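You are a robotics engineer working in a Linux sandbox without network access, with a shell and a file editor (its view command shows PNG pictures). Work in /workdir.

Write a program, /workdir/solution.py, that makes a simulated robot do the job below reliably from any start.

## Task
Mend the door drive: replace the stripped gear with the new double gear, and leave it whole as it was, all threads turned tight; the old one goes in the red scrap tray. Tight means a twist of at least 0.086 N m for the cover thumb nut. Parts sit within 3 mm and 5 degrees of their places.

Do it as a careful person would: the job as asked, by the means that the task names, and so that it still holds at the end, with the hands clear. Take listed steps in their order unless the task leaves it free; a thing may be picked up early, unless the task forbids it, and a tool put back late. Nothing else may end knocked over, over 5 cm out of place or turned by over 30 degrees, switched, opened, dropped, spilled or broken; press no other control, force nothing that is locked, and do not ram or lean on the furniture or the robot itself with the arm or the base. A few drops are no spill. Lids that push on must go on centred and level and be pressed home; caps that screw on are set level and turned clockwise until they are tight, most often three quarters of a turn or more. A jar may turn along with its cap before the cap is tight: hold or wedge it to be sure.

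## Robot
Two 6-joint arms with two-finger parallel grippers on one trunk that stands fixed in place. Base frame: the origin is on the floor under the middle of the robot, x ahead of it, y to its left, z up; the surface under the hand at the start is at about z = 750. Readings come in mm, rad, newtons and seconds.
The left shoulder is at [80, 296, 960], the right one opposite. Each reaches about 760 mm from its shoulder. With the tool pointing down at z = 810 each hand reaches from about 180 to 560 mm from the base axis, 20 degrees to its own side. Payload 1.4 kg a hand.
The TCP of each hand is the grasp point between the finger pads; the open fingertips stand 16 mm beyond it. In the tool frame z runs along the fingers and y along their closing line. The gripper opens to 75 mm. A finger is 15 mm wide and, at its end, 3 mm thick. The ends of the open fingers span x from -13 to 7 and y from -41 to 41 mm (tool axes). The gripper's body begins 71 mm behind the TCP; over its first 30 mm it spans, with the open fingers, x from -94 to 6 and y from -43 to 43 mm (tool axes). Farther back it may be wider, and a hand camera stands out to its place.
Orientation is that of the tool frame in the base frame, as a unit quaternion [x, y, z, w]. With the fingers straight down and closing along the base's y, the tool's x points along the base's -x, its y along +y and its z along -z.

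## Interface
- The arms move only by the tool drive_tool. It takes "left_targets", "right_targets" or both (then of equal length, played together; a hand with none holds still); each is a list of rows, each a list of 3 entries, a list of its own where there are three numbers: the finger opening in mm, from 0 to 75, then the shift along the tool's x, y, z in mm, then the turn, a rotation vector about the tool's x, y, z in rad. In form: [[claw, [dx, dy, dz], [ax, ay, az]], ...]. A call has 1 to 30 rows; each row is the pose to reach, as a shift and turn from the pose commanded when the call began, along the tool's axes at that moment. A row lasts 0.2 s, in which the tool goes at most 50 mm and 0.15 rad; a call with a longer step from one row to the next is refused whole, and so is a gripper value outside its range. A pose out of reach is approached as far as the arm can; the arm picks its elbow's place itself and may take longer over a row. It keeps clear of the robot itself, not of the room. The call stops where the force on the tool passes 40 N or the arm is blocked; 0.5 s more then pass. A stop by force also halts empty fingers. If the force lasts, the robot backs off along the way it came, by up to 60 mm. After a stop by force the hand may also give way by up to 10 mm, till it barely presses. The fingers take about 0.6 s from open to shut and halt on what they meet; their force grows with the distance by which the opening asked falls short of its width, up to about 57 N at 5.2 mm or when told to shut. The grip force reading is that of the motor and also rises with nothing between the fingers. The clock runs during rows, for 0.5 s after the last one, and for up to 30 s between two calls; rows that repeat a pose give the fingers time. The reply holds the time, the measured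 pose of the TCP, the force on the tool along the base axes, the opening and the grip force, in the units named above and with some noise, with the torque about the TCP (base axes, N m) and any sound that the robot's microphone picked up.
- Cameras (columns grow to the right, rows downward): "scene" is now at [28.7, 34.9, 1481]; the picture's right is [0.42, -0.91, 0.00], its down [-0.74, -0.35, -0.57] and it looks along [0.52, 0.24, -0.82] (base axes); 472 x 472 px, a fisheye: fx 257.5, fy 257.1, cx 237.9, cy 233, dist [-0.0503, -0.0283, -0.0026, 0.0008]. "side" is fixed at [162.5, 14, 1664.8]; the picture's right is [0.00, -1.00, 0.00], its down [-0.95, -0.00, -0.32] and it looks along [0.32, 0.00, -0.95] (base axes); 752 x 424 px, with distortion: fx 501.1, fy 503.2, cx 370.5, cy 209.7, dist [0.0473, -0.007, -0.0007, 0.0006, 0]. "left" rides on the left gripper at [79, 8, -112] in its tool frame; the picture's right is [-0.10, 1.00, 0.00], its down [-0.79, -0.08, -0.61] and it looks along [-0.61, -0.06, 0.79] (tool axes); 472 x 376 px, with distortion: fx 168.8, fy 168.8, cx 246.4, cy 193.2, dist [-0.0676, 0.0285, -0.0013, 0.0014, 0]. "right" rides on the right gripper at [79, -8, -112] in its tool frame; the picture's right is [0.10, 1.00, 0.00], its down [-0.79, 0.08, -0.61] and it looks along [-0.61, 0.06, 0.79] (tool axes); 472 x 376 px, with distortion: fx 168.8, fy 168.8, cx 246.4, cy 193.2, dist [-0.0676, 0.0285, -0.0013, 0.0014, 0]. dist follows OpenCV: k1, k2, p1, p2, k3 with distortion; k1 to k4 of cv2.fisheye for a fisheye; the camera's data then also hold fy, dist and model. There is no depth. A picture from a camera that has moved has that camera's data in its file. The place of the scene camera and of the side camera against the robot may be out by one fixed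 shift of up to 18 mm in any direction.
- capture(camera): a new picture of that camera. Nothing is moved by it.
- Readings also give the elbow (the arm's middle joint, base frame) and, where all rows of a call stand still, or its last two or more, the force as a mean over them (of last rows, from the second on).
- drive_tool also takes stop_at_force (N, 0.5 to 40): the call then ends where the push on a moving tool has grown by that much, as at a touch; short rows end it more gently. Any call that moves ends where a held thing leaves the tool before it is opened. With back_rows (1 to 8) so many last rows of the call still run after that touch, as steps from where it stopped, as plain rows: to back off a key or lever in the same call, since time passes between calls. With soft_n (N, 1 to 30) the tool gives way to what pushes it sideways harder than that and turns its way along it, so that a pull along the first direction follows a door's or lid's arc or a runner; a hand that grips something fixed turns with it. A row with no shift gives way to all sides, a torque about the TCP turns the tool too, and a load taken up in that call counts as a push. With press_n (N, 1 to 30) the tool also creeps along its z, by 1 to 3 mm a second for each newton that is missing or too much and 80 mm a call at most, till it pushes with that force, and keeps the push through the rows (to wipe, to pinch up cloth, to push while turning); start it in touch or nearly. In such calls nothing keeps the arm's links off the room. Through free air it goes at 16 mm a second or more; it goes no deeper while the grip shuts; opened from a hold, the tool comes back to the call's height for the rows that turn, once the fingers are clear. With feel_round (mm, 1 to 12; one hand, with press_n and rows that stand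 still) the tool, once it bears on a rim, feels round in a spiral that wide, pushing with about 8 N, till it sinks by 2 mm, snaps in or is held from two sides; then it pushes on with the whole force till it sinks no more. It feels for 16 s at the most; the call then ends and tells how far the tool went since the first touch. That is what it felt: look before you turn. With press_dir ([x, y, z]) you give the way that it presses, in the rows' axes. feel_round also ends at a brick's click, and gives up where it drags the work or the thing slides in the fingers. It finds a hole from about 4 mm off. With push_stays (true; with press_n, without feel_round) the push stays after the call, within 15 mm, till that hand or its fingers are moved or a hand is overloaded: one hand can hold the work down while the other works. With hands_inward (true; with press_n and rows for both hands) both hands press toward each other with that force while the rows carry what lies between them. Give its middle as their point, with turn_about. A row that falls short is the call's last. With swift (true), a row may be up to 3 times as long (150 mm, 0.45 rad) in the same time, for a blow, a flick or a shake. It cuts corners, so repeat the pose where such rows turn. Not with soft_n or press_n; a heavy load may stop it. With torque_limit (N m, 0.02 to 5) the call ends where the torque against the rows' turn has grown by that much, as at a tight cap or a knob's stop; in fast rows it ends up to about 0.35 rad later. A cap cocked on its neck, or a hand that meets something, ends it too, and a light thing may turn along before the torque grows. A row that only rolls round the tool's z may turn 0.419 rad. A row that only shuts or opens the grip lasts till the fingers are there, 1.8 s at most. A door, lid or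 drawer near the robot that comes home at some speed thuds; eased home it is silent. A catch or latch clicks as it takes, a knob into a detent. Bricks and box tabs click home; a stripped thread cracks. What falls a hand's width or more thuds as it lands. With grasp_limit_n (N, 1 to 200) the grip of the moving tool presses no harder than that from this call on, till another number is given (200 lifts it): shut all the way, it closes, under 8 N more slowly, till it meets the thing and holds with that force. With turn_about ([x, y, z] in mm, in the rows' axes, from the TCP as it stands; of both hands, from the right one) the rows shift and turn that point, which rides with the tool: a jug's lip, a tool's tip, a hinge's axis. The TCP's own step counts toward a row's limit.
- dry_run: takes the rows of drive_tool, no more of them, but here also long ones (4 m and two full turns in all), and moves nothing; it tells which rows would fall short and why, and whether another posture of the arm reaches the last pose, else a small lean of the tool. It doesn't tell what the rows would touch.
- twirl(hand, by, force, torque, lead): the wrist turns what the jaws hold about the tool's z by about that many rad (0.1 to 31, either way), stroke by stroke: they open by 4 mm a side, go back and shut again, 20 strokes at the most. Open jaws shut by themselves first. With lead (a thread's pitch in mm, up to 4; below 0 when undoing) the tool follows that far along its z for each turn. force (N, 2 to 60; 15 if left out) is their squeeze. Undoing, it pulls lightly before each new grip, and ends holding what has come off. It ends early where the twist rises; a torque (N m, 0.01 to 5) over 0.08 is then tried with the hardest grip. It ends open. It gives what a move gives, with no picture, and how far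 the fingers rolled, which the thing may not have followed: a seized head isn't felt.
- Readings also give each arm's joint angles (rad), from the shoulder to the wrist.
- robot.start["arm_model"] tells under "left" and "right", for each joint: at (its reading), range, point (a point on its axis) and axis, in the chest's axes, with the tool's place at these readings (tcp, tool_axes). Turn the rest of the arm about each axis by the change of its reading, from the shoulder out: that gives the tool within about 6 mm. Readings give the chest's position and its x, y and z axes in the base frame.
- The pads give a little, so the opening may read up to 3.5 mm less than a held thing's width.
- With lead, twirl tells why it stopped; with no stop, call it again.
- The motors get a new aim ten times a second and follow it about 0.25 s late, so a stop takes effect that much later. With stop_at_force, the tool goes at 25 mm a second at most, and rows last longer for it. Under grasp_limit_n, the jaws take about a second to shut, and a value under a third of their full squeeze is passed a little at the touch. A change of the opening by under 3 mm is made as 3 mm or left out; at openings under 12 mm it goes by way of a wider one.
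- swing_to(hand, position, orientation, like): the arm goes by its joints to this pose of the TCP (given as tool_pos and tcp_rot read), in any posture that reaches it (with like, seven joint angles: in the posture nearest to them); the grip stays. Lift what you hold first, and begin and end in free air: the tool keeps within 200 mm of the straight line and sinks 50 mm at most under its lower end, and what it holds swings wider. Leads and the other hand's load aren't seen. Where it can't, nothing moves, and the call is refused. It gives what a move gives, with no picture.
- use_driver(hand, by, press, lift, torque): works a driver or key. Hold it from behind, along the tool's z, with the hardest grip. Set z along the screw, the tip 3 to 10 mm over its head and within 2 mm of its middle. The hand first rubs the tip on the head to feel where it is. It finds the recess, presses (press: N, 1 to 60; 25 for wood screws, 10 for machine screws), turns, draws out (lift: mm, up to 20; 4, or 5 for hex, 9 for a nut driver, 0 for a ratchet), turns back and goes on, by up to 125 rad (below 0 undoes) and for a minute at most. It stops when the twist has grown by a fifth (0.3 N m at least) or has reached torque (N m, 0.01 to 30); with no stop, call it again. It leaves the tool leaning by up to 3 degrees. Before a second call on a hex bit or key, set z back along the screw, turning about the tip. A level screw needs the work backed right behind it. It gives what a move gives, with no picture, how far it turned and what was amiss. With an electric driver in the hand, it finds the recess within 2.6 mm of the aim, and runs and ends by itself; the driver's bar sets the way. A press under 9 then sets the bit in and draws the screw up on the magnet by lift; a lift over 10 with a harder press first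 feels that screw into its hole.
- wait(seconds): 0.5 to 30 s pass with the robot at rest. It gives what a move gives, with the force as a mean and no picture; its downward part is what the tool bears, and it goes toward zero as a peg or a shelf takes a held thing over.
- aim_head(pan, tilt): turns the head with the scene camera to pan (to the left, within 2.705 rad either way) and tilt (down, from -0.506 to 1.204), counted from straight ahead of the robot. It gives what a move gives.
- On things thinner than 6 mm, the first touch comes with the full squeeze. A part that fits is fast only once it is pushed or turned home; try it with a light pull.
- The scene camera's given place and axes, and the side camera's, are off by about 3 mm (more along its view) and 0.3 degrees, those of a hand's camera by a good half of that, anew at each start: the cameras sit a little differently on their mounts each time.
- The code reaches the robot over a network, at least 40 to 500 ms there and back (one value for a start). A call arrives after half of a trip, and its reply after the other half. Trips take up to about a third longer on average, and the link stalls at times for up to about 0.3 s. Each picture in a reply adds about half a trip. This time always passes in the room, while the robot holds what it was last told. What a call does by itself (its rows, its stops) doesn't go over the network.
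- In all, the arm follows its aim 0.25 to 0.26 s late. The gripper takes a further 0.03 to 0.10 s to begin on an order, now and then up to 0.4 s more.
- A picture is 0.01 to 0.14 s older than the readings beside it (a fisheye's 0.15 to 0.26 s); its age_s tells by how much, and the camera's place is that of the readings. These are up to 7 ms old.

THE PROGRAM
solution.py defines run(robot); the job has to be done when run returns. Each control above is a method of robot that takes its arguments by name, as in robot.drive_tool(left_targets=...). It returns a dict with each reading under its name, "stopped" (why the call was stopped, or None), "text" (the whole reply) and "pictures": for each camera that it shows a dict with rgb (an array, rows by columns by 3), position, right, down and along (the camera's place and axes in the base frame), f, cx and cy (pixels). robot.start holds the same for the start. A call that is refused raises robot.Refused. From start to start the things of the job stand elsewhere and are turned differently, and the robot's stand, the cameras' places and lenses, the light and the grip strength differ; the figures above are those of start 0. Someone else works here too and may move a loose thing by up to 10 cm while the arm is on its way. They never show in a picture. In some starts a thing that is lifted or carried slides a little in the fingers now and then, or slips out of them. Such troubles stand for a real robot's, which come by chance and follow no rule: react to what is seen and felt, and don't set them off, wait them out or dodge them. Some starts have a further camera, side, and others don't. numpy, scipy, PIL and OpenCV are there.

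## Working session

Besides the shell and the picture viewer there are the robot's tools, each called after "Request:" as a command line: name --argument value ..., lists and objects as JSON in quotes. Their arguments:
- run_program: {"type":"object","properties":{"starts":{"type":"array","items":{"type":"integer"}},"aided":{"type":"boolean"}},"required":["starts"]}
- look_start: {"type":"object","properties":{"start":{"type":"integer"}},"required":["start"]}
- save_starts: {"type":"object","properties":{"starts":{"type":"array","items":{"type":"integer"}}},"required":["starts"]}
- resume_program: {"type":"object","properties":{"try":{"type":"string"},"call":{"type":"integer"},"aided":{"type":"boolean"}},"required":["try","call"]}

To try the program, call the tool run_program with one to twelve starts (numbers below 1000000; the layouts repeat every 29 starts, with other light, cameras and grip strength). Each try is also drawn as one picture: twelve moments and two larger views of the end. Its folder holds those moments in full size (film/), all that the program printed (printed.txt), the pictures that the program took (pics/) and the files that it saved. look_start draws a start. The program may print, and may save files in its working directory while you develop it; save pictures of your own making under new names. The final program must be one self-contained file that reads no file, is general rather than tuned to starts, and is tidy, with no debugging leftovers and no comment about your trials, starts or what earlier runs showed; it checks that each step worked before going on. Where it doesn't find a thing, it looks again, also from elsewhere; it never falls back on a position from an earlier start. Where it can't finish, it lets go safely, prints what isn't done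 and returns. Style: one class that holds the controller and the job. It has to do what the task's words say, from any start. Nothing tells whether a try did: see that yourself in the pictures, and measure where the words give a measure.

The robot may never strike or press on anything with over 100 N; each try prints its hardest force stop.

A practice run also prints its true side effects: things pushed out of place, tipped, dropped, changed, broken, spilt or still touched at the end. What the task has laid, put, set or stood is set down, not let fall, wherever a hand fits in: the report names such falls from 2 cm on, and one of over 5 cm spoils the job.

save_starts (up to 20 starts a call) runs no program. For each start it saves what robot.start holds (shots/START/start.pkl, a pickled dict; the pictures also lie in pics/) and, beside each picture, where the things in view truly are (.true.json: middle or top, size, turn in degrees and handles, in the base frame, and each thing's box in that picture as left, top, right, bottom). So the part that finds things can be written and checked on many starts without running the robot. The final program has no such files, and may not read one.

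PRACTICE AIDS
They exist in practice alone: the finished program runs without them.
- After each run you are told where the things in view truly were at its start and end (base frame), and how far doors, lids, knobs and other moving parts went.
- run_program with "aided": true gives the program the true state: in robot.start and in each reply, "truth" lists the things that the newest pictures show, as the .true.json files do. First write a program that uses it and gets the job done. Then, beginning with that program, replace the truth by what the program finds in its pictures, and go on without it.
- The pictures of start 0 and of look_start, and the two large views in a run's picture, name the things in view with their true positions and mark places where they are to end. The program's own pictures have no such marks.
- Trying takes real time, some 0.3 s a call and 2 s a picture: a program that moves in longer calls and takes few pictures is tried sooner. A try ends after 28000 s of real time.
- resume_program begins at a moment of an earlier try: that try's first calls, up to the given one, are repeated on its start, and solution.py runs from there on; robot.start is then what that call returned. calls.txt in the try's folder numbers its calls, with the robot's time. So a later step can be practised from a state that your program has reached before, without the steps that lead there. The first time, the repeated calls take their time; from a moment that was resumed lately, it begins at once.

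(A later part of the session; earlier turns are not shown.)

```bash
cd /workdir; cat > tab.py <<'E'
import pickle,json,glob,numpy as np
for s in range(32):
    d=pickle.load(open(f'shots/{s}/start.pkl','rb'))
    T={}
    for f in glob.glob(f'shots/{s}/pics/*.true.json'):
        for t in json.load(open(f))['things']: T[t['name']]=t
    print('==',s,list(d['pictures']),'L',d['left_tool_pos'],'R',d['right_tool_pos'],'head',d['head pan, tilt'],'chest',d['chest position'])
    for n in ['double gear','drive cover','cover thumb nut','door drive','drive board','scrap tray','drive leaflet']:
        t=T.get(n)
        if t: print('   ',n,t['centre'],t['size'],t['yaw'],t['foot_top_z'])
    print('    other',[n for n in T if n not in ['double gear','drive cover','cover thumb nut','door drive','drive board','scrap tray','drive leaflet','red scrap tray']])
E
python3 tab.py
```

```text
== 0 ['scene', 'right', 'left', 'side'] L [312.0, 243.7, 1012.1] R [270.1, -47.5, 985.0] head [0.436, 0.958] chest [-0.2, -0.1, 960.1]
    double gear [339.0, 255.0, 770.0] [39.0, 39.0, 25.0] -95.0 [758.0, 783.0]
    drive cover [442.0, 74.0, 808.0] [136.0, 54.0, 34.0] -45.0 [791.0, 825.0]
    cover thumb nut [442.0, 74.0, 831.0] [18.0, 17.0, 13.0] -45.0 [825.0, 838.0]
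    door drive [442.0, 74.0, 796.0] [172.0, 84.0, 76.0] -45.0 [758.0, 834.0]
    drive board [421.0, 53.0, 754.0] [600.0, 256.0, 8.0] -45.0 [750.0, 758.0]
    scrap tray [610.0, -48.0, 767.0] [96.0, 86.0, 18.0] -45.0 [758.0, 776.0]
    drive leaflet [615.0, 219.0, 886.0] [420.0, 193.0, 265.0] -45.0 [753.0, 1018.0]
    other ['polish tin lid', 'polish tin', 'tester switch', 'lamp tester', 'battery lid']
== 1 ['scene', 'right', 'left', 'side'] L [323.6, 226.7, 985.1] R [267.8, -56.3, 985.8] head [-0.131, 0.808] chest [0.1, 0.0, 960.0]
    double gear [273.0, 297.0, 770.0] [39.0, 39.0, 25.0] -85.0 [758.0, 783.0]
    drive cover [371.0, 74.0, 808.0] [136.0, 54.0, 34.0] -45.0 [791.0, 825.0]
    cover thumb nut [371.0, 74.0, 831.0] [18.0, 17.0, 13.0] -45.0 [825.0, 838.0]
    door drive [371.0, 74.0, 796.0] [172.0, 84.0, 76.0] -45.0 [758.0, 834.0]
    drive board [350.0, 53.0, 754.0] [600.0, 256.0, 8.0] -45.0 [750.0, 758.0]
    scrap tray [539.0, -48.0, 767.0] [96.0, 86.0, 18.0] -45.0 [758.0, 776.0]
    drive leaflet [544.0, 219.0, 886.0] [420.0, 193.0, 265.0] -45.0 [753.0, 1018.0]
    other ['polish tin lid', 'polish tin', 'console screw bag', 'craft mat', 'lamp tester', 'battery lid', 'tweezer leg', 'screwdriver']
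== 2 ['scene', 'right', 'left', 'side'] L [289.7, 169.0, 1017.7] R [268.2, -56.8, 1007.1] head [0.138, 0.876] chest [0.1, -0.1, 959.8]
    double gear [254.0, 217.0, 770.0] [39.0, 39.0, 25.0] 170.0 [758.0, 783.0]
    drive cover [371.0, 74.0, 808.0] [136.0, 54.0, 34.0] -45.0 [791.0, 825.0]
    cover thumb nut [371.0, 74.0, 831.0] [18.0, 17.0, 13.0] -45.0 [825.0, 838.0]
    door drive [371.0, 74.0, 796.0] [172.0, 84.0, 76.0] -45.0 [758.0, 834.0]
    drive board [350.0, 53.0, 754.0] [600.0, 256.0, 8.0] -45.0 [750.0, 758.0]
    scrap tray [539.0, -48.0, 767.0] [96.0, 86.0, 18.0] -45.0 [758.0, 776.0]
    drive leaflet [544.0, 219.0, 886.0] [420.0, 193.0, 265.0] -45.0 [753.0, 1018.0]
    other ['polish tin lid', 'polish tin', 'craft mat']
== 3 ['scene', 'right', 'left', 'side'] L [302.0, 146.5, 986.3] R [302.0, -137.8, 986.0] head [-0.332, 1.201] chest [-0.1, 0.0, 959.9]
    double gear [433.0, 180.0, 770.0] [39.0, 39.0, 25.0] -63.0 [758.0, 783.0]
    drive cover [465.0, 40.0, 808.0] [136.0, 54.0, 34.0] -90.0 [791.0, 825.0]
    cover thumb nut [465.0, 40.0, 831.0] [18.0, 17.0, 13.0] -90.0 [825.0, 838.0]
    door drive [465.0, 40.0, 796.0] [172.0, 84.0, 76.0] -90.0 [758.0, 834.0]
    drive board [435.0, 40.0, 754.0] [600.0, 256.0, 8.0] -90.0 [750.0, 758.0]
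    scrap tray [497.0, -165.0, 767.0] [96.0, 86.0, 18.0] -90.0 [758.0, 776.0]
    drive leaflet [690.0, 20.0, 886.0] [420.0, 193.0, 265.0] -90.0 [753.0, 1018.0]
    other []
== 4 ['scene', 'right', 'left', 'side'] L [291.3, 163.9, 985.3] R [259.5, -83.2, 985.1] head [0.435, 0.986] chest [0.1, 0.0, 960.0]
    double gear [399.0, 167.0, 770.0] [39.0, 39.0, 25.0] -21.0 [758.0, 783.0]
    drive cover [442.0, 4.0, 808.0] [136.0, 54.0, 34.0] -45.0 [791.0, 825.0]
    cover thumb nut [442.0, 4.0, 831.0] [18.0, 17.0, 13.0] -45.0 [825.0, 838.0]
    door drive [442.0, 4.0, 796.0] [172.0, 84.0, 76.0] -45.0 [758.0, 834.0]
    drive board [421.0, -18.0, 754.0] [600.0, 256.0, 8.0] -45.0 [750.0, 758.0]
    scrap tray [610.0, -119.0, 767.0] [96.0, 86.0, 18.0] -45.0 [758.0, 776.0]
    drive leaflet [615.0, 148.0, 886.0] [420.0, 193.0, 265.0] -45.0 [753.0, 1018.0]
    other ['polish tin lid', 'tester switch', 'polish tin', 'lamp tester', 'battery lid']
== 5 ['scene', 'right', 'left', 'side'] L [301.4, 143.1, 1028.6] R [252.1, -101.3, 1017.7] head [-0.391, 0.777] chest [-0.1, 0.0, 959.9]
    double gear [347.0, 190.0, 770.0] [39.0, 39.0, 25.0] -123.0 [758.0, 783.0]
    drive cover [477.0, 39.0, 808.0] [136.0, 54.0, 34.0] -45.0 [791.0, 825.0]
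    cover thumb nut [477.0, 39.0, 831.0] [18.0, 17.0, 13.0] -45.0 [825.0, 838.0]
    door drive [477.0, 39.0, 796.0] [172.0, 84.0, 76.0] -45.0 [758.0, 834.0]
    drive board [456.0, 18.0, 754.0] [600.0, 256.0, 8.0] -45.0 [750.0, 758.0]
    drive leaflet [650.0, 184.0, 886.0] [420.0, 193.0, 265.0] -45.0 [753.0, 1018.0]
    other ['tester switch', 'polish tin lid', 'polish tin', 'lamp tester', 'battery lid']
== 6 ['scene', 'right', 'left', 'side'] L [319.2, 231.6, 985.4] R [265.3, -70.6, 985.3] head [0.803, 0.846] chest [-0.0, -0.1, 959.9]
    double gear [329.0, 267.0, 770.0] [39.0, 39.0, 25.0] 140.0 [758.0, 783.0]
    drive cover [477.0, 110.0, 808.0] [136.0, 54.0, 34.0] -45.0 [791.0, 825.0]
    cover thumb nut [477.0, 110.0, 831.0] [18.0, 17.0, 13.0] -45.0 [825.0, 838.0]
    door drive [477.0, 110.0, 796.0] [172.0, 84.0, 76.0] -45.0 [758.0, 834.0]
    drive board [456.0, 89.0, 754.0] [600.0, 256.0, 8.0] -45.0 [750.0, 758.0]
    scrap tray [645.0, -12.0, 767.0] [96.0, 86.0, 18.0] -45.0 [758.0, 776.0]
    drive leaflet [650.0, 255.0, 886.0] [420.0, 193.0, 265.0] -45.0 [753.0, 1018.0]
    other ['polish tin lid', 'tester switch', 'polish tin', 'lamp tester', 'battery lid']
== 7 ['scene', 'right', 'left', 'side'] L [290.8, 162.6, 1019.0] R [299.5, -151.3, 1024.9] head [0.044, 1.201] chest [0.0, -0.2, 960.0]
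    double gear [337.0, 158.0, 770.0] [39.0, 39.0, 25.0] -89.0 [758.0, 783.0]
    drive cover [442.0, 4.0, 808.0] [136.0, 54.0, 34.0] -45.0 [791.0, 825.0]
    cover thumb nut [442.0, 4.0, 831.0] [18.0, 17.0, 13.0] -45.0 [825.0, 838.0]
    door drive [442.0, 4.0, 796.0] [172.0, 84.0, 76.0] -45.0 [758.0, 834.0]
    drive board [421.0, -18.0, 754.0] [600.0, 256.0, 8.0] -45.0 [750.0, 758.0]
    scrap tray [610.0, -119.0, 767.0] [96.0, 86.0, 18.0] -45.0 [758.0, 776.0]
    drive leaflet [615.0, 148.0, 886.0] [420.0, 193.0, 265.0] -45.0 [753.0, 1018.0]
    other ['polish tin lid', 'tester switch', 'polish tin', 'lamp tester', 'battery lid']
== 8 ['scene', 'right', 'left', 'side'] L [322.9, 227.3, 986.1] R [269.2, -53.8, 985.1] head [0.183, 0.887] chest [-0.1, 0.1, 960.1]
    double gear [271.0, 195.0, 770.0] [39.0, 39.0, 25.0] 149.0 [758.0, 783.0]
    drive cover [371.0, 74.0, 808.0] [136.0, 54.0, 34.0] -45.0 [791.0, 825.0]
    cover thumb nut [371.0, 74.0, 831.0] [18.0, 17.0, 13.0] -45.0 [825.0, 838.0]
    door drive [371.0, 74.0, 796.0] [172.0, 84.0, 76.0] -45.0 [758.0, 834.0]
    drive board [350.0, 53.0, 754.0] [600.0, 256.0, 8.0] -45.0 [750.0, 758.0]
    scrap tray [539.0, -48.0, 767.0] [96.0, 86.0, 18.0] -45.0 [758.0, 776.0]
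    drive leaflet [544.0, 219.0, 886.0] [420.0, 193.0, 265.0] -45.0 [753.0, 1018.0]
    other ['polish tin lid', 'polish tin', 'console screw bag', 'craft mat', 'lamp tester', 'tweezer leg', 'screwdriver', 'tweezers']
== 9 ['scene', 'right', 'left', 'side'] L [238.5, 130.5, 1033.0] R [267.8, -56.5, 985.3] head [0.688, 1.122] chest [-0.3, -0.1, 960.0]
    double gear [348.0, 51.0, 770.0] [39.0, 39.0, 25.0] 151.0 [758.0, 783.0]
    drive cover [442.0, 74.0, 808.0] [136.0, 54.0, 34.0] -45.0 [791.0, 825.0]
    cover thumb nut [442.0, 74.0, 831.0] [18.0, 17.0, 13.0] -45.0 [825.0, 838.0]
    door drive [442.0, 74.0, 796.0] [172.0, 84.0, 76.0] -45.0 [758.0, 834.0]
    drive board [421.0, 53.0, 754.0] [600.0, 256.0, 8.0] -45.0 [750.0, 758.0]
    scrap tray [610.0, -48.0, 767.0] [96.0, 86.0, 18.0] -45.0 [758.0, 776.0]
    drive leaflet [615.0, 219.0, 886.0] [420.0, 193.0, 265.0] -45.0 [753.0, 1018.0]
    other []
== 10 ['scene', 'right', 'left', 'side'] L [302.6, 143.5, 987.2] R [307.6, -129.7, 985.3] head [0.536, 0.74] chest [0.1, -0.1, 960.1]
    double gear [330.0, -10.0, 770.0] [39.0, 39.0, 25.0] 168.0 [758.0, 783.0]
    drive cover [407.0, 39.0, 808.0] [136.0, 54.0, 34.0] -45.0 [791.0, 825.0]
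    cover thumb nut [407.0, 39.0, 831.0] [18.0, 17.0, 13.0] -45.0 [825.0, 838.0]
    door drive [407.0, 39.0, 796.0] [172.0, 84.0, 76.0] -45.0 [758.0, 834.0]
    drive board [385.0, 18.0, 754.0] [600.0, 256.0, 8.0] -45.0 [750.0, 758.0]
    scrap tray [574.0, -83.0, 767.0] [96.0, 86.0, 18.0] -45.0 [758.0, 776.0]
    drive leaflet [580.0, 184.0, 886.0] [420.0, 193.0, 265.0] -45.0 [753.0, 1018.0]
    other ['polish tin lid', 'polish tin', 'tester switch', 'console screw bag', 'lamp tester', 'battery lid', 'craft mat']
== 11 ['scene', 'right', 'left', 'side'] L [303.2, 251.9, 1022.5] R [268.0, -44.1, 985.9] head [-0.314, 1.18] chest [-0.2, -0.0, 959.8]
    double gear [287.0, 270.0, 770.0] [39.0, 39.0, 25.0] -138.0 [758.0, 783.0]
    drive cover [442.0, 74.0, 808.0] [136.0, 54.0, 34.0] -45.0 [791.0, 825.0]
    cover thumb nut [442.0, 74.0, 831.0] [18.0, 17.0, 13.0] -45.0 [825.0, 838.0]
    door drive [442.0, 74.0, 796.0] [172.0, 84.0, 76.0] -45.0 [758.0, 834.0]
    drive board [421.0, 53.0, 754.0] [600.0, 256.0, 8.0] -45.0 [750.0, 758.0]
    scrap tray [610.0, -48.0, 767.0] [96.0, 86.0, 18.0] -45.0 [758.0, 776.0]
    drive leaflet [615.0, 219.0, 886.0] [420.0, 193.0, 265.0] -45.0 [753.0, 1018.0]
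    other ['polish tin lid', 'polish tin', 'tester switch', 'lamp tester', 'battery lid']
== 12 ['scene', 'right', 'left', 'side'] L [315.9, 238.0, 1024.1] R [271.1, -42.1, 1010.6] head [-0.384, 1.012] chest [-0.2, 0.2, 960.0]
    double gear [268.0, 196.0, 770.0] [39.0, 39.0, 25.0] -31.0 [758.0, 783.0]
    drive cover [442.0, 74.0, 808.0] [136.0, 54.0, 34.0] -45.0 [791.0, 825.0]
    cover thumb nut [442.0, 74.0, 831.0] [18.0, 17.0, 13.0] -45.0 [825.0, 838.0]
    door drive [442.0, 74.0, 796.0] [172.0, 84.0, 76.0] -45.0 [758.0, 834.0]
    drive board [421.0, 53.0, 754.0] [600.0, 256.0, 8.0] -45.0 [750.0, 758.0]
    scrap tray [610.0, -48.0, 767.0] [96.0, 86.0, 18.0] -45.0 [758.0, 776.0]
    drive leaflet [615.0, 219.0, 886.0] [420.0, 193.0, 265.0] -45.0 [753.0, 1018.0]
    other ['polish tin lid', 'polish tin', 'tester switch', 'lamp tester', 'battery lid']
== 13 ['scene', 'right', 'left', 'side'] L [301.2, 145.5, 986.0] R [255.3, -101.4, 1013.7] head [-0.272, 1.201] chest [0.1, 0.0, 960.1]
    double gear [418.0, 132.0, 770.0] [39.0, 39.0, 25.0] 45.0 [758.0, 783.0]
    drive cover [442.0, 4.0, 808.0] [136.0, 54.0, 34.0] -45.0 [791.0, 825.0]
    cover thumb nut [442.0, 4.0, 831.0] [18.0, 17.0, 13.0] -45.0 [825.0, 838.0]
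    door drive [442.0, 4.0, 796.0] [172.0, 84.0, 76.0] -45.0 [758.0, 834.0]
    drive board [421.0, -18.0, 754.0] [600.0, 256.0, 8.0] -45.0 [750.0, 758.0]
    scrap tray [610.0, -119.0, 767.0] [96.0, 86.0, 18.0] -45.0 [758.0, 776.0]
    drive leaflet [615.0, 148.0, 886.0] [420.0, 193.0, 265.0] -45.0 [753.0, 1018.0]
    other ['polish tin lid', 'polish tin', 'tester switch', 'lamp tester', 'battery lid']
== 14 ['scene', 'right', 'left', 'side'] L [308.3, 129.0, 985.7] R [300.4, -139.5, 985.6] head [0.03, 1.079] chest [0.1, -0.1, 960.0]
    double gear [384.0, 183.0, 770.0] [39.0, 39.0, 25.0] -137.0 [758.0, 783.0]
    drive cover [442.0, 4.0, 808.0] [136.0, 54.0, 34.0] -45.0 [791.0, 825.0]
    cover thumb nut [442.0, 4.0, 831.0] [18.0, 17.0, 13.0] -45.0 [825.0, 838.0]
    door drive [442.0, 4.0, 796.0] [172.0, 84.0, 76.0] -45.0 [758.0, 834.0]
    drive board [421.0, -18.0, 754.0] [600.0, 256.0, 8.0] -45.0 [750.0, 758.0]
    scrap tray [610.0, -119.0, 767.0] [96.0, 86.0, 18.0] -45.0 [758.0, 776.0]
    drive leaflet [615.0, 149.0, 886.0] [420.0, 193.0, 265.0] -45.0 [753.0, 1018.0]
    other ['polish tin lid', 'polish tin', 'tester switch', 'lamp tester', 'battery lid']
== 15 ['scene', 'right', 'left', 'side'] L [295.4, 152.6, 985.3] R [265.5, -69.5, 1011.3] head [0.056, 1.201] chest [0.1, -0.1, 960.0]
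    double gear [311.0, 188.0, 770.0] [39.0, 39.0, 25.0] 84.0 [758.0, 783.0]
    drive cover [477.0, 39.0, 808.0] [136.0, 54.0, 34.0] -45.0 [791.0, 825.0]
    cover thumb nut [477.0, 39.0, 831.0] [18.0, 17.0, 13.0] -45.0 [825.0, 838.0]
    door drive [477.0, 39.0, 796.0] [172.0, 84.0, 76.0] -45.0 [758.0, 834.0]
    drive board [456.0, 18.0, 754.0] [600.0, 256.0, 8.0] -45.0 [750.0, 758.0]
    drive leaflet [650.0, 184.0, 886.0] [420.0, 193.0, 265.0] -45.0 [753.0, 1018.0]
    other ['tester switch', 'polish tin lid', 'polish tin', 'lamp tester', 'battery lid']
== 16 ['scene', 'right', 'left', 'side'] L [286.7, 172.1, 985.4] R [266.6, -61.7, 985.2] head [-0.143, 0.873] chest [0.0, 0.1, 959.9]
    double gear [602.0, 88.0, 770.0] [39.0, 39.0, 25.0] -123.0 [758.0, 783.0]
    drive cover [515.0, 90.0, 808.0] [136.0, 54.0, 34.0] -90.0 [791.0, 825.0]
    cover thumb nut [515.0, 90.0, 831.0] [18.0, 17.0, 13.0] -90.0 [825.0, 838.0]
    door drive [515.0, 90.0, 796.0] [172.0, 84.0, 76.0] -90.0 [758.0, 834.0]
    drive board [485.0, 90.0, 754.0] [600.0, 256.0, 8.0] -90.0 [750.0, 758.0]
    scrap tray [547.0, -115.0, 767.0] [96.0, 86.0, 18.0] -90.0 [758.0, 776.0]
    other []
== 17 ['scene', 'right', 'left', 'side'] L [319.3, 234.1, 984.9] R [269.2, -44.2, 986.3] head [0.054, 1.201] chest [0.2, -0.0, 960.0]
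    double gear [208.0, 160.0, 770.0] [39.0, 39.0, 25.0] -30.0 [758.0, 783.0]
    drive cover [371.0, 74.0, 808.0] [136.0, 54.0, 34.0] -45.0 [791.0, 825.0]
    cover thumb nut [371.0, 74.0, 831.0] [18.0, 17.0, 13.0] -45.0 [825.0, 838.0]
    door drive [371.0, 74.0, 796.0] [172.0, 84.0, 76.0] -45.0 [758.0, 834.0]
    drive board [350.0, 53.0, 754.0] [600.0, 256.0, 8.0] -45.0 [750.0, 758.0]
    scrap tray [539.0, -48.0, 767.0] [96.0, 86.0, 18.0] -45.0 [758.0, 776.0]
    drive leaflet [544.0, 219.0, 886.0] [420.0, 193.0, 265.0] -45.0 [753.0, 1018.0]
    other ['polish tin lid', 'polish tin', 'console screw bag', 'craft mat', 'lamp tester', 'tweezer leg', 'screwdriver', 'tweezers']
== 18 ['scene', 'right', 'left', 'side'] L [301.4, 248.5, 985.0] R [266.1, -67.1, 1005.8] head [-0.01, 1.065] chest [0.0, -0.0, 959.9]
    double gear [542.0, 173.0, 770.0] [39.0, 39.0, 25.0] 164.0 [758.0, 783.0]
    drive cover [477.0, 110.0, 808.0] [136.0, 54.0, 34.0] -45.0 [791.0, 825.0]
    cover thumb nut [477.0, 110.0, 831.0] [18.0, 17.0, 13.0] -45.0 [825.0, 838.0]
    door drive [477.0, 110.0, 796.0] [172.0, 84.0, 76.0] -45.0 [758.0, 834.0]
    drive board [456.0, 88.0, 754.0] [600.0, 256.0, 8.0] -45.0 [750.0, 758.0]
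    drive leaflet [650.0, 254.0, 886.0] [420.0, 193.0, 265.0] -45.0 [753.0, 1018.0]
    other ['tester switch', 'polish tin lid', 'polish tin', 'lamp tester', 'battery lid']
== 19 ['scene', 'right', 'left', 'side'] L [313.6, 115.1, 986.4] R [312.2, -120.4, 985.5] head [0.105, 0.904] chest [0.1, -0.0, 959.9]
    double gear [412.0, 202.0, 770.0] [39.0, 39.0, 25.0] 9.0 [758.0, 783.0]
    drive cover [415.0, -10.0, 808.0] [136.0, 54.0, 34.0] -90.0 [791.0, 825.0]
    cover thumb nut [415.0, -10.0, 831.0] [18.0, 17.0, 13.0] -90.0 [825.0, 838.0]
    door drive [415.0, -10.0, 796.0] [172.0, 84.0, 76.0] -90.0 [758.0, 834.0]
    drive board [385.0, -10.0, 754.0] [600.0, 256.0, 8.0] -90.0 [750.0, 758.0]
    scrap tray [447.0, -215.0, 767.0] [96.0, 86.0, 18.0] -90.0 [758.0, 776.0]
    drive leaflet [640.0, -30.0, 886.0] [420.0, 193.0, 265.0] -90.0 [753.0, 1018.0]
    other []
== 20 ['scene', 'right', 'left', 'side'] L [313.0, 243.6, 1025.8] R [269.5, -34.6, 985.7] head [0.646, 0.96] chest [-0.1, 0.0, 960.0]
    double gear [204.0, 183.0, 770.0] [39.0, 39.0, 25.0] 73.0 [758.0, 783.0]
    drive cover [371.0, 74.0, 808.0] [136.0, 54.0, 34.0] -45.0 [791.0, 825.0]
    cover thumb nut [371.0, 74.0, 831.0] [18.0, 17.0, 13.0] -45.0 [825.0, 838.0]
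    door drive [371.0, 74.0, 796.0] [172.0, 84.0, 76.0] -45.0 [758.0, 834.0]
    drive board [350.0, 53.0, 754.0] [600.0, 256.0, 8.0] -45.0 [750.0, 758.0]
    scrap tray [539.0, -48.0, 767.0] [96.0, 86.0, 18.0] -45.0 [758.0, 776.0]
    drive leaflet [544.0, 219.0, 886.0] [420.0, 193.0, 265.0] -45.0 [753.0, 1018.0]
    other ['polish tin lid', 'polish tin', 'console screw bag', 'lamp tester', 'craft mat', 'battery lid']
== 21 ['scene', 'right', 'left', 'side'] L [289.7, 167.0, 982.4] R [260.8, -85.9, 1017.9] head [0.14, 0.983] chest [-0.0, -0.1, 960.0]
    double gear [288.0, 204.0, 770.0] [39.0, 39.0, 25.0] 141.0 [758.0, 783.0]
    drive cover [442.0, 4.0, 808.0] [136.0, 54.0, 34.0] -45.0 [791.0, 825.0]
    cover thumb nut [442.0, 4.0, 831.0] [18.0, 17.0, 13.0] -45.0 [825.0, 838.0]
    door drive [442.0, 4.0, 796.0] [172.0, 84.0, 76.0] -45.0 [758.0, 834.0]
    drive board [421.0, -18.0, 754.0] [600.0, 256.0, 8.0] -45.0 [750.0, 758.0]
    scrap tray [610.0, -119.0, 767.0] [96.0, 86.0, 18.0] -45.0 [758.0, 776.0]
    drive leaflet [615.0, 148.0, 886.0] [420.0, 193.0, 265.0] -45.0 [753.0, 1018.0]
    other ['polish tin lid', 'polish tin', 'tester switch', 'lamp tester', 'battery lid', 'turntable key']
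== 22 ['scene', 'right', 'left', 'side'] L [299.8, 146.3, 985.8] R [254.1, -99.7, 1030.4] head [-0.421, 0.756] chest [-0.1, 0.1, 959.8]
    double gear [431.0, 218.0, 770.0] [39.0, 39.0, 25.0] 25.0 [758.0, 783.0]
    drive cover [415.0, -10.0, 808.0] [136.0, 54.0, 34.0] -90.0 [791.0, 825.0]
    cover thumb nut [415.0, -10.0, 831.0] [18.0, 17.0, 13.0] -90.0 [825.0, 838.0]
    door drive [415.0, -10.0, 796.0] [172.0, 84.0, 76.0] -90.0 [758.0, 834.0]
    drive board [385.0, -10.0, 754.0] [600.0, 256.0, 8.0] -90.0 [750.0, 758.0]
    scrap tray [447.0, -215.0, 767.0] [96.0, 86.0, 18.0] -90.0 [758.0, 776.0]
    drive leaflet [640.0, -30.0, 886.0] [420.0, 193.0, 265.0] -90.0 [753.0, 1018.0]
    other []
== 23 ['scene', 'right', 'left', 'side'] L [324.3, 225.8, 984.9] R [268.3, -46.0, 986.3] head [-0.316, 0.738] chest [0.0, 0.0, 960.0]
    double gear [393.0, 205.0, 770.0] [39.0, 39.0, 25.0] -9.0 [758.0, 783.0]
    drive cover [442.0, 74.0, 808.0] [136.0, 54.0, 34.0] -45.0 [791.0, 825.0]
    cover thumb nut [442.0, 74.0, 831.0] [18.0, 17.0, 13.0] -45.0 [825.0, 838.0]
    door drive [442.0, 74.0, 796.0] [172.0, 84.0, 76.0] -45.0 [758.0, 834.0]
    drive board [421.0, 53.0, 754.0] [600.0, 256.0, 8.0] -45.0 [750.0, 758.0]
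    scrap tray [610.0, -48.0, 767.0] [96.0, 86.0, 18.0] -45.0 [758.0, 776.0]
    drive leaflet [615.0, 219.0, 886.0] [420.0, 193.0, 265.0] -45.0 [753.0, 1018.0]
    other ['polish tin lid', 'polish tin', 'tester switch', 'lamp tester', 'battery lid']
== 24 ['scene', 'right', 'left', 'side'] L [290.3, 164.2, 985.7] R [269.3, -53.5, 986.1] head [-0.045, 0.724] chest [0.0, 0.1, 960.0]
    double gear [334.0, 246.0, 770.0] [39.0, 39.0, 25.0] -135.0 [758.0, 783.0]
    drive cover [477.0, 39.0, 808.0] [136.0, 54.0, 34.0] -45.0 [791.0, 825.0]
    cover thumb nut [477.0, 39.0, 831.0] [18.0, 17.0, 13.0] -45.0 [825.0, 838.0]
    door drive [477.0, 39.0, 796.0] [172.0, 84.0, 76.0] -45.0 [758.0, 834.0]
    drive board [456.0, 18.0, 754.0] [600.0, 256.0, 8.0] -45.0 [750.0, 758.0]
    scrap tray [645.0, -83.0, 767.0] [96.0, 86.0, 18.0] -45.0 [758.0, 776.0]
    drive leaflet [650.0, 184.0, 886.0] [420.0, 193.0, 265.0] -45.0 [753.0, 1018.0]
    other ['tester switch', 'polish tin lid', 'polish tin', 'lamp tester', 'battery lid']
== 25 ['scene', 'right', 'left', 'side'] L [290.4, 163.7, 985.5] R [300.3, -145.6, 1018.1] head [-0.222, 1.201] chest [-0.1, 0.1, 959.9]
    double gear [339.0, 206.0, 770.0] [39.0, 39.0, 25.0] 77.0 [758.0, 783.0]
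    drive cover [442.0, 4.0, 808.0] [136.0, 54.0, 34.0] -45.0 [791.0, 825.0]
    cover thumb nut [442.0, 4.0, 831.0] [18.0, 17.0, 13.0] -45.0 [825.0, 838.0]
    door drive [442.0, 4.0, 796.0] [172.0, 84.0, 76.0] -45.0 [758.0, 834.0]
    drive board [421.0, -18.0, 754.0] [600.0, 256.0, 8.0] -45.0 [750.0, 758.0]
    scrap tray [610.0, -119.0, 767.0] [96.0, 86.0, 18.0] -45.0 [758.0, 776.0]
    drive leaflet [615.0, 148.0, 886.0] [420.0, 193.0, 265.0] -45.0 [753.0, 1018.0]
    other ['polish tin lid', 'tester switch', 'polish tin', 'lamp tester', 'battery lid']
== 26 ['scene', 'right', 'left', 'side'] L [281.1, 179.8, 1028.4] R [263.7, -74.6, 985.5] head [0.197, 1.129] chest [-0.0, 0.0, 960.0]
    double gear [439.0, 58.0, 770.0] [39.0, 39.0, 25.0] -178.0 [758.0, 783.0]
    drive cover [515.0, 90.0, 808.0] [136.0, 54.0, 34.0] -90.0 [791.0, 825.0]
    cover thumb nut [515.0, 90.0, 831.0] [18.0, 17.0, 13.0] -90.0 [825.0, 838.0]
    door drive [515.0, 90.0, 796.0] [172.0, 84.0, 76.0] -90.0 [758.0, 834.0]
    drive board [485.0, 90.0, 754.0] [600.0, 256.0, 8.0] -90.0 [750.0, 758.0]
    scrap tray [547.0, -115.0, 767.0] [96.0, 86.0, 18.0] -90.0 [758.0, 776.0]
    other []
== 27 ['scene', 'right', 'left', 'side'] L [253.1, 105.6, 1014.7] R [313.5, -105.4, 985.3] head [0.215, 1.201] chest [0.0, 0.1, 960.0]
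    double gear [274.0, 113.0, 770.0] [39.0, 39.0, 25.0] 31.0 [758.0, 783.0]
    drive cover [442.0, 4.0, 808.0] [136.0, 54.0, 34.0] -45.0 [791.0, 825.0]
    cover thumb nut [442.0, 4.0, 831.0] [18.0, 17.0, 13.0] -45.0 [825.0, 838.0]
    door drive [442.0, 4.0, 796.0] [172.0, 84.0, 76.0] -45.0 [758.0, 834.0]
    drive board [421.0, -18.0, 754.0] [600.0, 256.0, 8.0] -45.0 [750.0, 758.0]
    scrap tray [610.0, -119.0, 767.0] [96.0, 86.0, 18.0] -45.0 [758.0, 776.0]
    drive leaflet [615.0, 148.0, 886.0] [420.0, 193.0, 265.0] -45.0 [753.0, 1018.0]
    other ['tester switch', 'polish tin lid', 'polish tin', 'lamp tester', 'battery lid']
== 28 ['scene', 'right', 'left', 'side'] L [284.8, 177.0, 1022.0] R [265.6, -65.9, 1008.1] head [0.675, 0.766] chest [0.0, -0.0, 960.1]
    double gear [302.0, 135.0, 770.0] [39.0, 39.0, 25.0] -163.0 [758.0, 783.0]
    drive cover [442.0, 74.0, 808.0] [136.0, 54.0, 34.0] -45.0 [791.0, 825.0]
    cover thumb nut [442.0, 74.0, 831.0] [18.0, 17.0, 13.0] -45.0 [825.0, 838.0]
    door drive [442.0, 74.0, 796.0] [172.0, 84.0, 76.0] -45.0 [758.0, 834.0]
    drive board [421.0, 53.0, 754.0] [600.0, 256.0, 8.0] -45.0 [750.0, 758.0]
    scrap tray [610.0, -48.0, 767.0] [96.0, 86.0, 18.0] -45.0 [758.0, 776.0]
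    drive leaflet [615.0, 219.0, 886.0] [420.0, 193.0, 265.0] -45.0 [753.0, 1018.0]
    other ['polish tin lid', 'tester switch', 'polish tin', 'lamp tester']
== 29 ['scene', 'right', 'left', 'side'] L [345.9, 247.7, 984.7] R [269.7, -37.6, 985.7] head [0.747, 1.176] chest [-0.0, 0.1, 960.1]
    double gear [339.0, 255.0, 770.0] [39.0, 39.0, 25.0] -95.0 [758.0, 783.0]
    drive cover [442.0, 74.0, 808.0] [136.0, 54.0, 34.0] -45.0 [791.0, 825.0]
    cover thumb nut [442.0, 74.0, 831.0] [18.0, 17.0, 13.0] -45.0 [825.0, 838.0]
    door drive [442.0, 74.0, 796.0] [172.0, 84.0, 76.0] -45.0 [758.0, 834.0]
    drive board [421.0, 53.0, 754.0] [600.0, 256.0, 8.0] -45.0 [750.0, 758.0]
    scrap tray [610.0, -48.0, 767.0] [96.0, 86.0, 18.0] -45.0 [758.0, 776.0]
    drive leaflet [615.0, 219.0, 886.0] [420.0, 193.0, 265.0] -45.0 [753.0, 1018.0]
    other ['polish tin lid', 'polish tin', 'lamp tester', 'console screw bag', 'battery lid', 'craft mat', 'tweezer leg', 'tweezers']
== 30 ['scene', 'right', 'left', 'side'] L [330.0, 216.5, 985.8] R [271.2, -41.4, 985.7] head [0.457, 0.857] chest [0.0, 0.0, 959.8]
    double gear [273.0, 297.0, 770.0] [39.0, 39.0, 25.0] -85.0 [758.0, 783.0]
    drive cover [371.0, 74.0, 808.0] [136.0, 54.0, 34.0] -45.0 [791.0, 825.0]
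    cover thumb nut [371.0, 74.0, 831.0] [18.0, 17.0, 13.0] -45.0 [825.0, 838.0]
    door drive [371.0, 74.0, 796.0] [172.0, 84.0, 76.0] -45.0 [758.0, 834.0]
    drive board [350.0, 53.0, 754.0] [600.0, 256.0, 8.0] -45.0 [750.0, 758.0]
    scrap tray [539.0, -48.0, 767.0] [96.0, 86.0, 18.0] -45.0 [758.0, 776.0]
    drive leaflet [544.0, 219.0, 886.0] [420.0, 193.0, 265.0] -45.0 [753.0, 1018.0]
    other ['polish tin lid', 'polish tin', 'craft mat', 'tester switch', 'lamp tester', 'battery lid', 'screwdriver', 'tweezer leg']
== 31 ['scene', 'right', 'left', 'side'] L [325.4, 226.7, 985.7] R [265.9, -67.5, 985.4] head [-0.22, 0.915] chest [0.1, -0.1, 960.0]
    double gear [254.0, 217.0, 770.0] [39.0, 39.0, 25.0] 170.0 [758.0, 783.0]
    drive cover [371.0, 74.0, 808.0] [136.0, 54.0, 34.0] -45.0 [791.0, 825.0]
    cover thumb nut [371.0, 74.0, 831.0] [18.0, 17.0, 13.0] -45.0 [825.0, 838.0]
    door drive [371.0, 74.0, 796.0] [172.0, 84.0, 76.0] -45.0 [758.0, 834.0]
    drive board [350.0, 53.0, 754.0] [600.0, 256.0, 8.0] -45.0 [750.0, 758.0]
    scrap tray [539.0, -48.0, 767.0] [96.0, 86.0, 18.0] -45.0 [758.0, 776.0]
    drive leaflet [544.0, 219.0, 886.0] [420.0, 193.0, 265.0] -45.0 [753.0, 1018.0]
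    other ['polish tin lid', 'polish tin', 'tester switch', 'craft mat', 'lamp tester', 'battery lid', 'tweezer leg', 'screwdriver']
```

```bash
cd /workdir; mkdir -p v; cat > mont.py <<'E'
import sys,pickle,numpy as np,cv2
def mont(ims,cols,fn,scale=1):
    h=max(i.shape[0] for i in ims);w=max(i.shape[1] for i in ims)
    rows=(len(ims)+cols-1)//cols
    M=np.zeros((rows*h,cols*w,3),np.uint8)
    for k,i in enumerate(ims):
        if i.ndim==2: i=np.dstack([i]*3)
        M[k//cols*h:k//cols*h+i.shape[0],k%cols*w:k%cols*w+i.shape[1]]=i
    if scale!=1: M=cv2.resize(M,None,fx=scale,fy=scale,interpolation=cv2.INTER_CUBIC if scale>1 else cv2.INTER_AREA)
    cv2.imwrite(fn,M[:,:,::-1])
def st(s): return pickle.load(open(f'shots/{s}/start.pkl','rb'))
E
python3 -c "
from mont import *
mont([st(s)['pictures']['side']['rgb'] for s in [3,19,16,1]],2,'v/a.png')
mont([st(s)['pictures']['scene']['rgb'] for s in [3,19,16,1,2,5]],3,'v/b.png')
"
```

```text
(no output)
```

View /workdir/v/a.png

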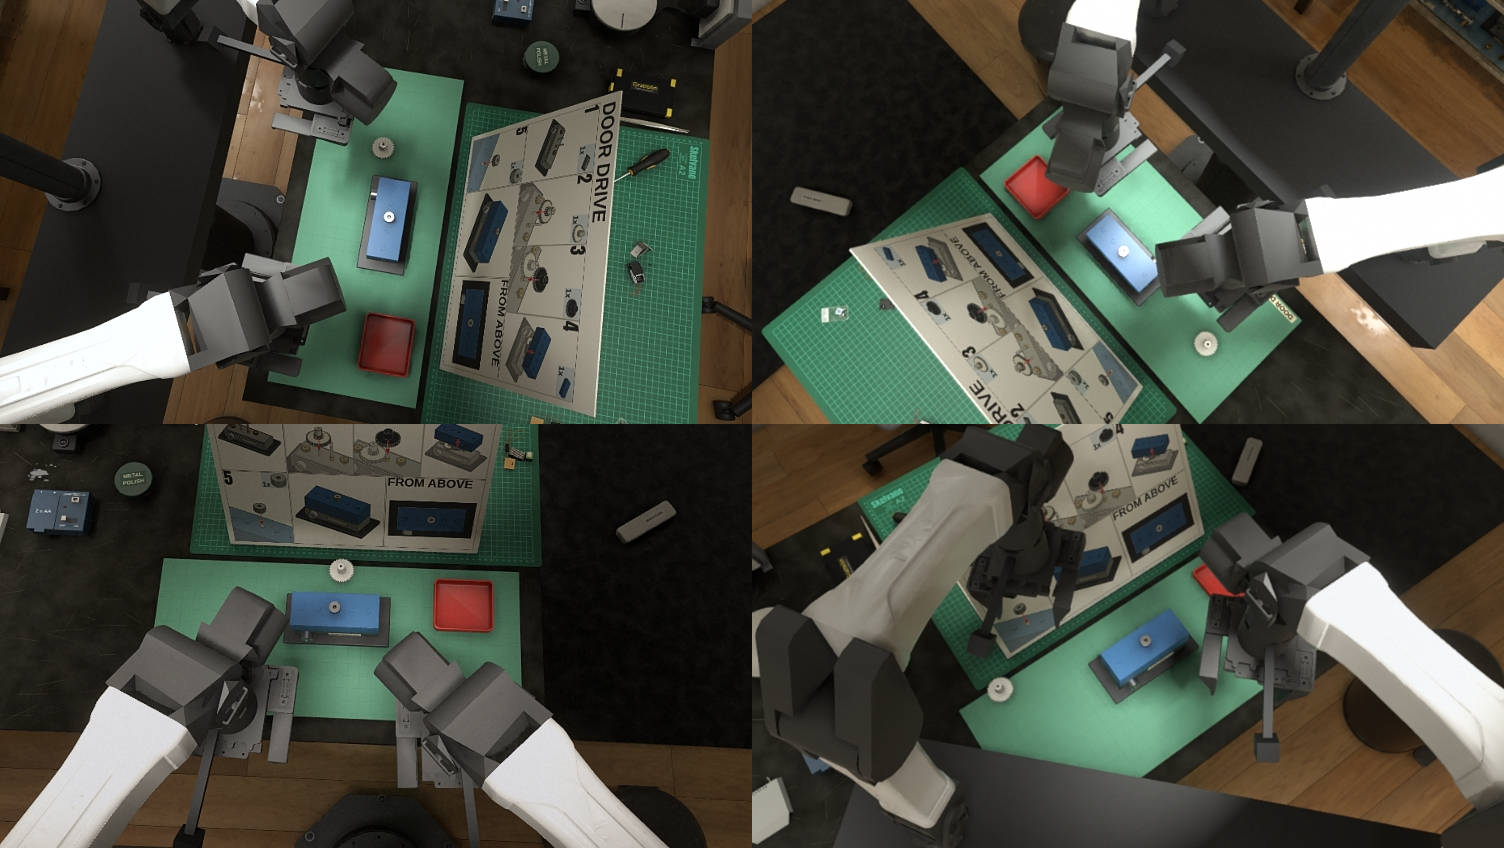

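View /workdir/v/b.png

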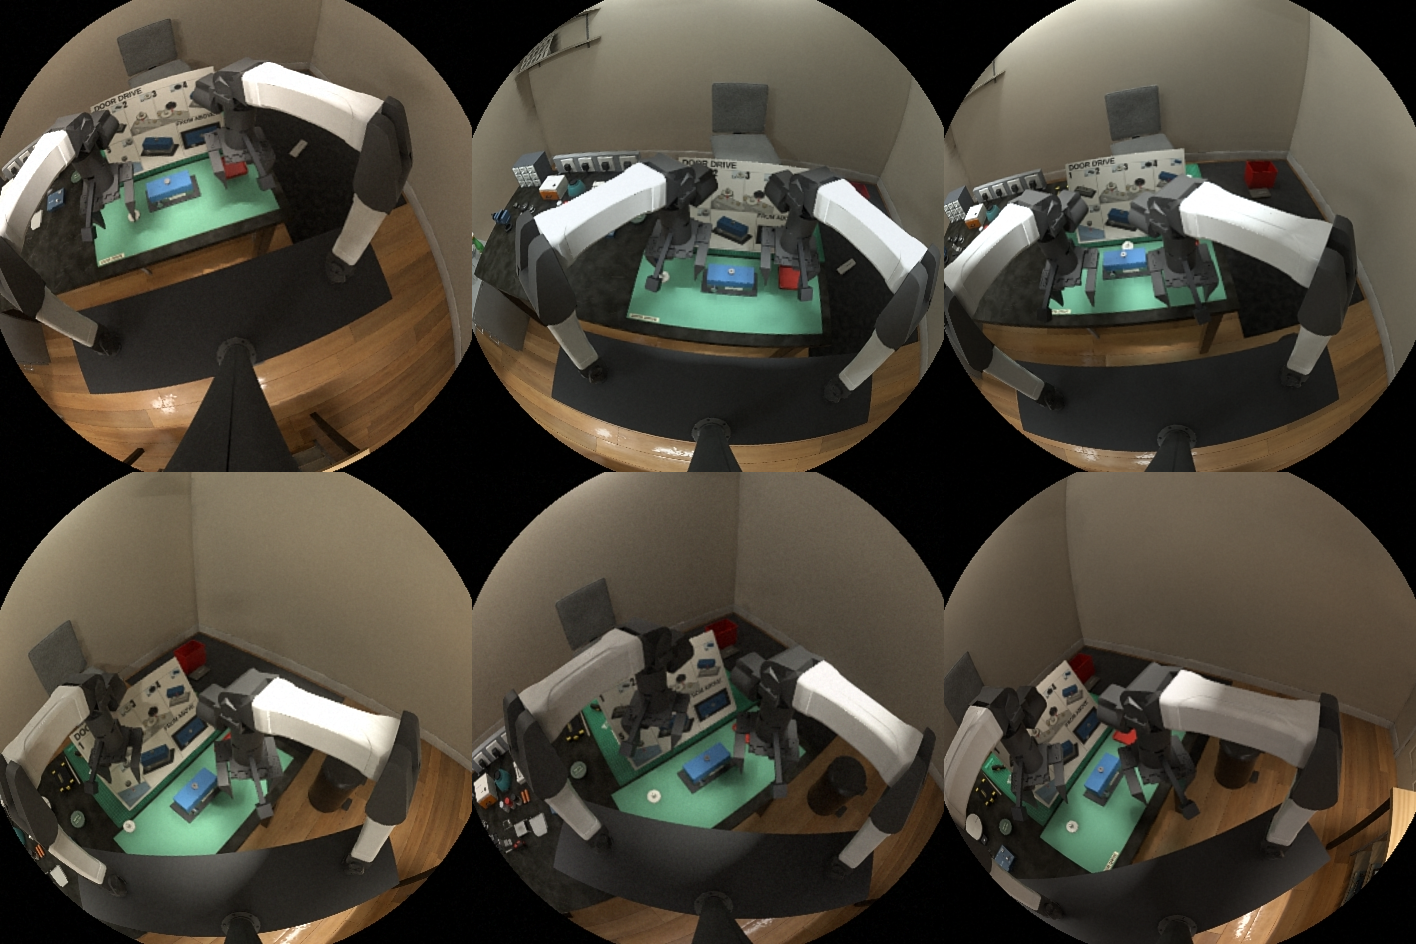

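```bash
cd /workdir; python3 -c "
from mont import *
a=st(3)['pictures']['side']['rgb'][80:424,420:640]
a=np.rot90(a,1)
mont([np.ascontiguousarray(a)],1,'v/a.png',4.5)
mont([st(s)['pictures'][c]['rgb'] for s in [3,19,16] for c in ['left','right']],3,'v/b.png')
"
```

```text
(no output)
```

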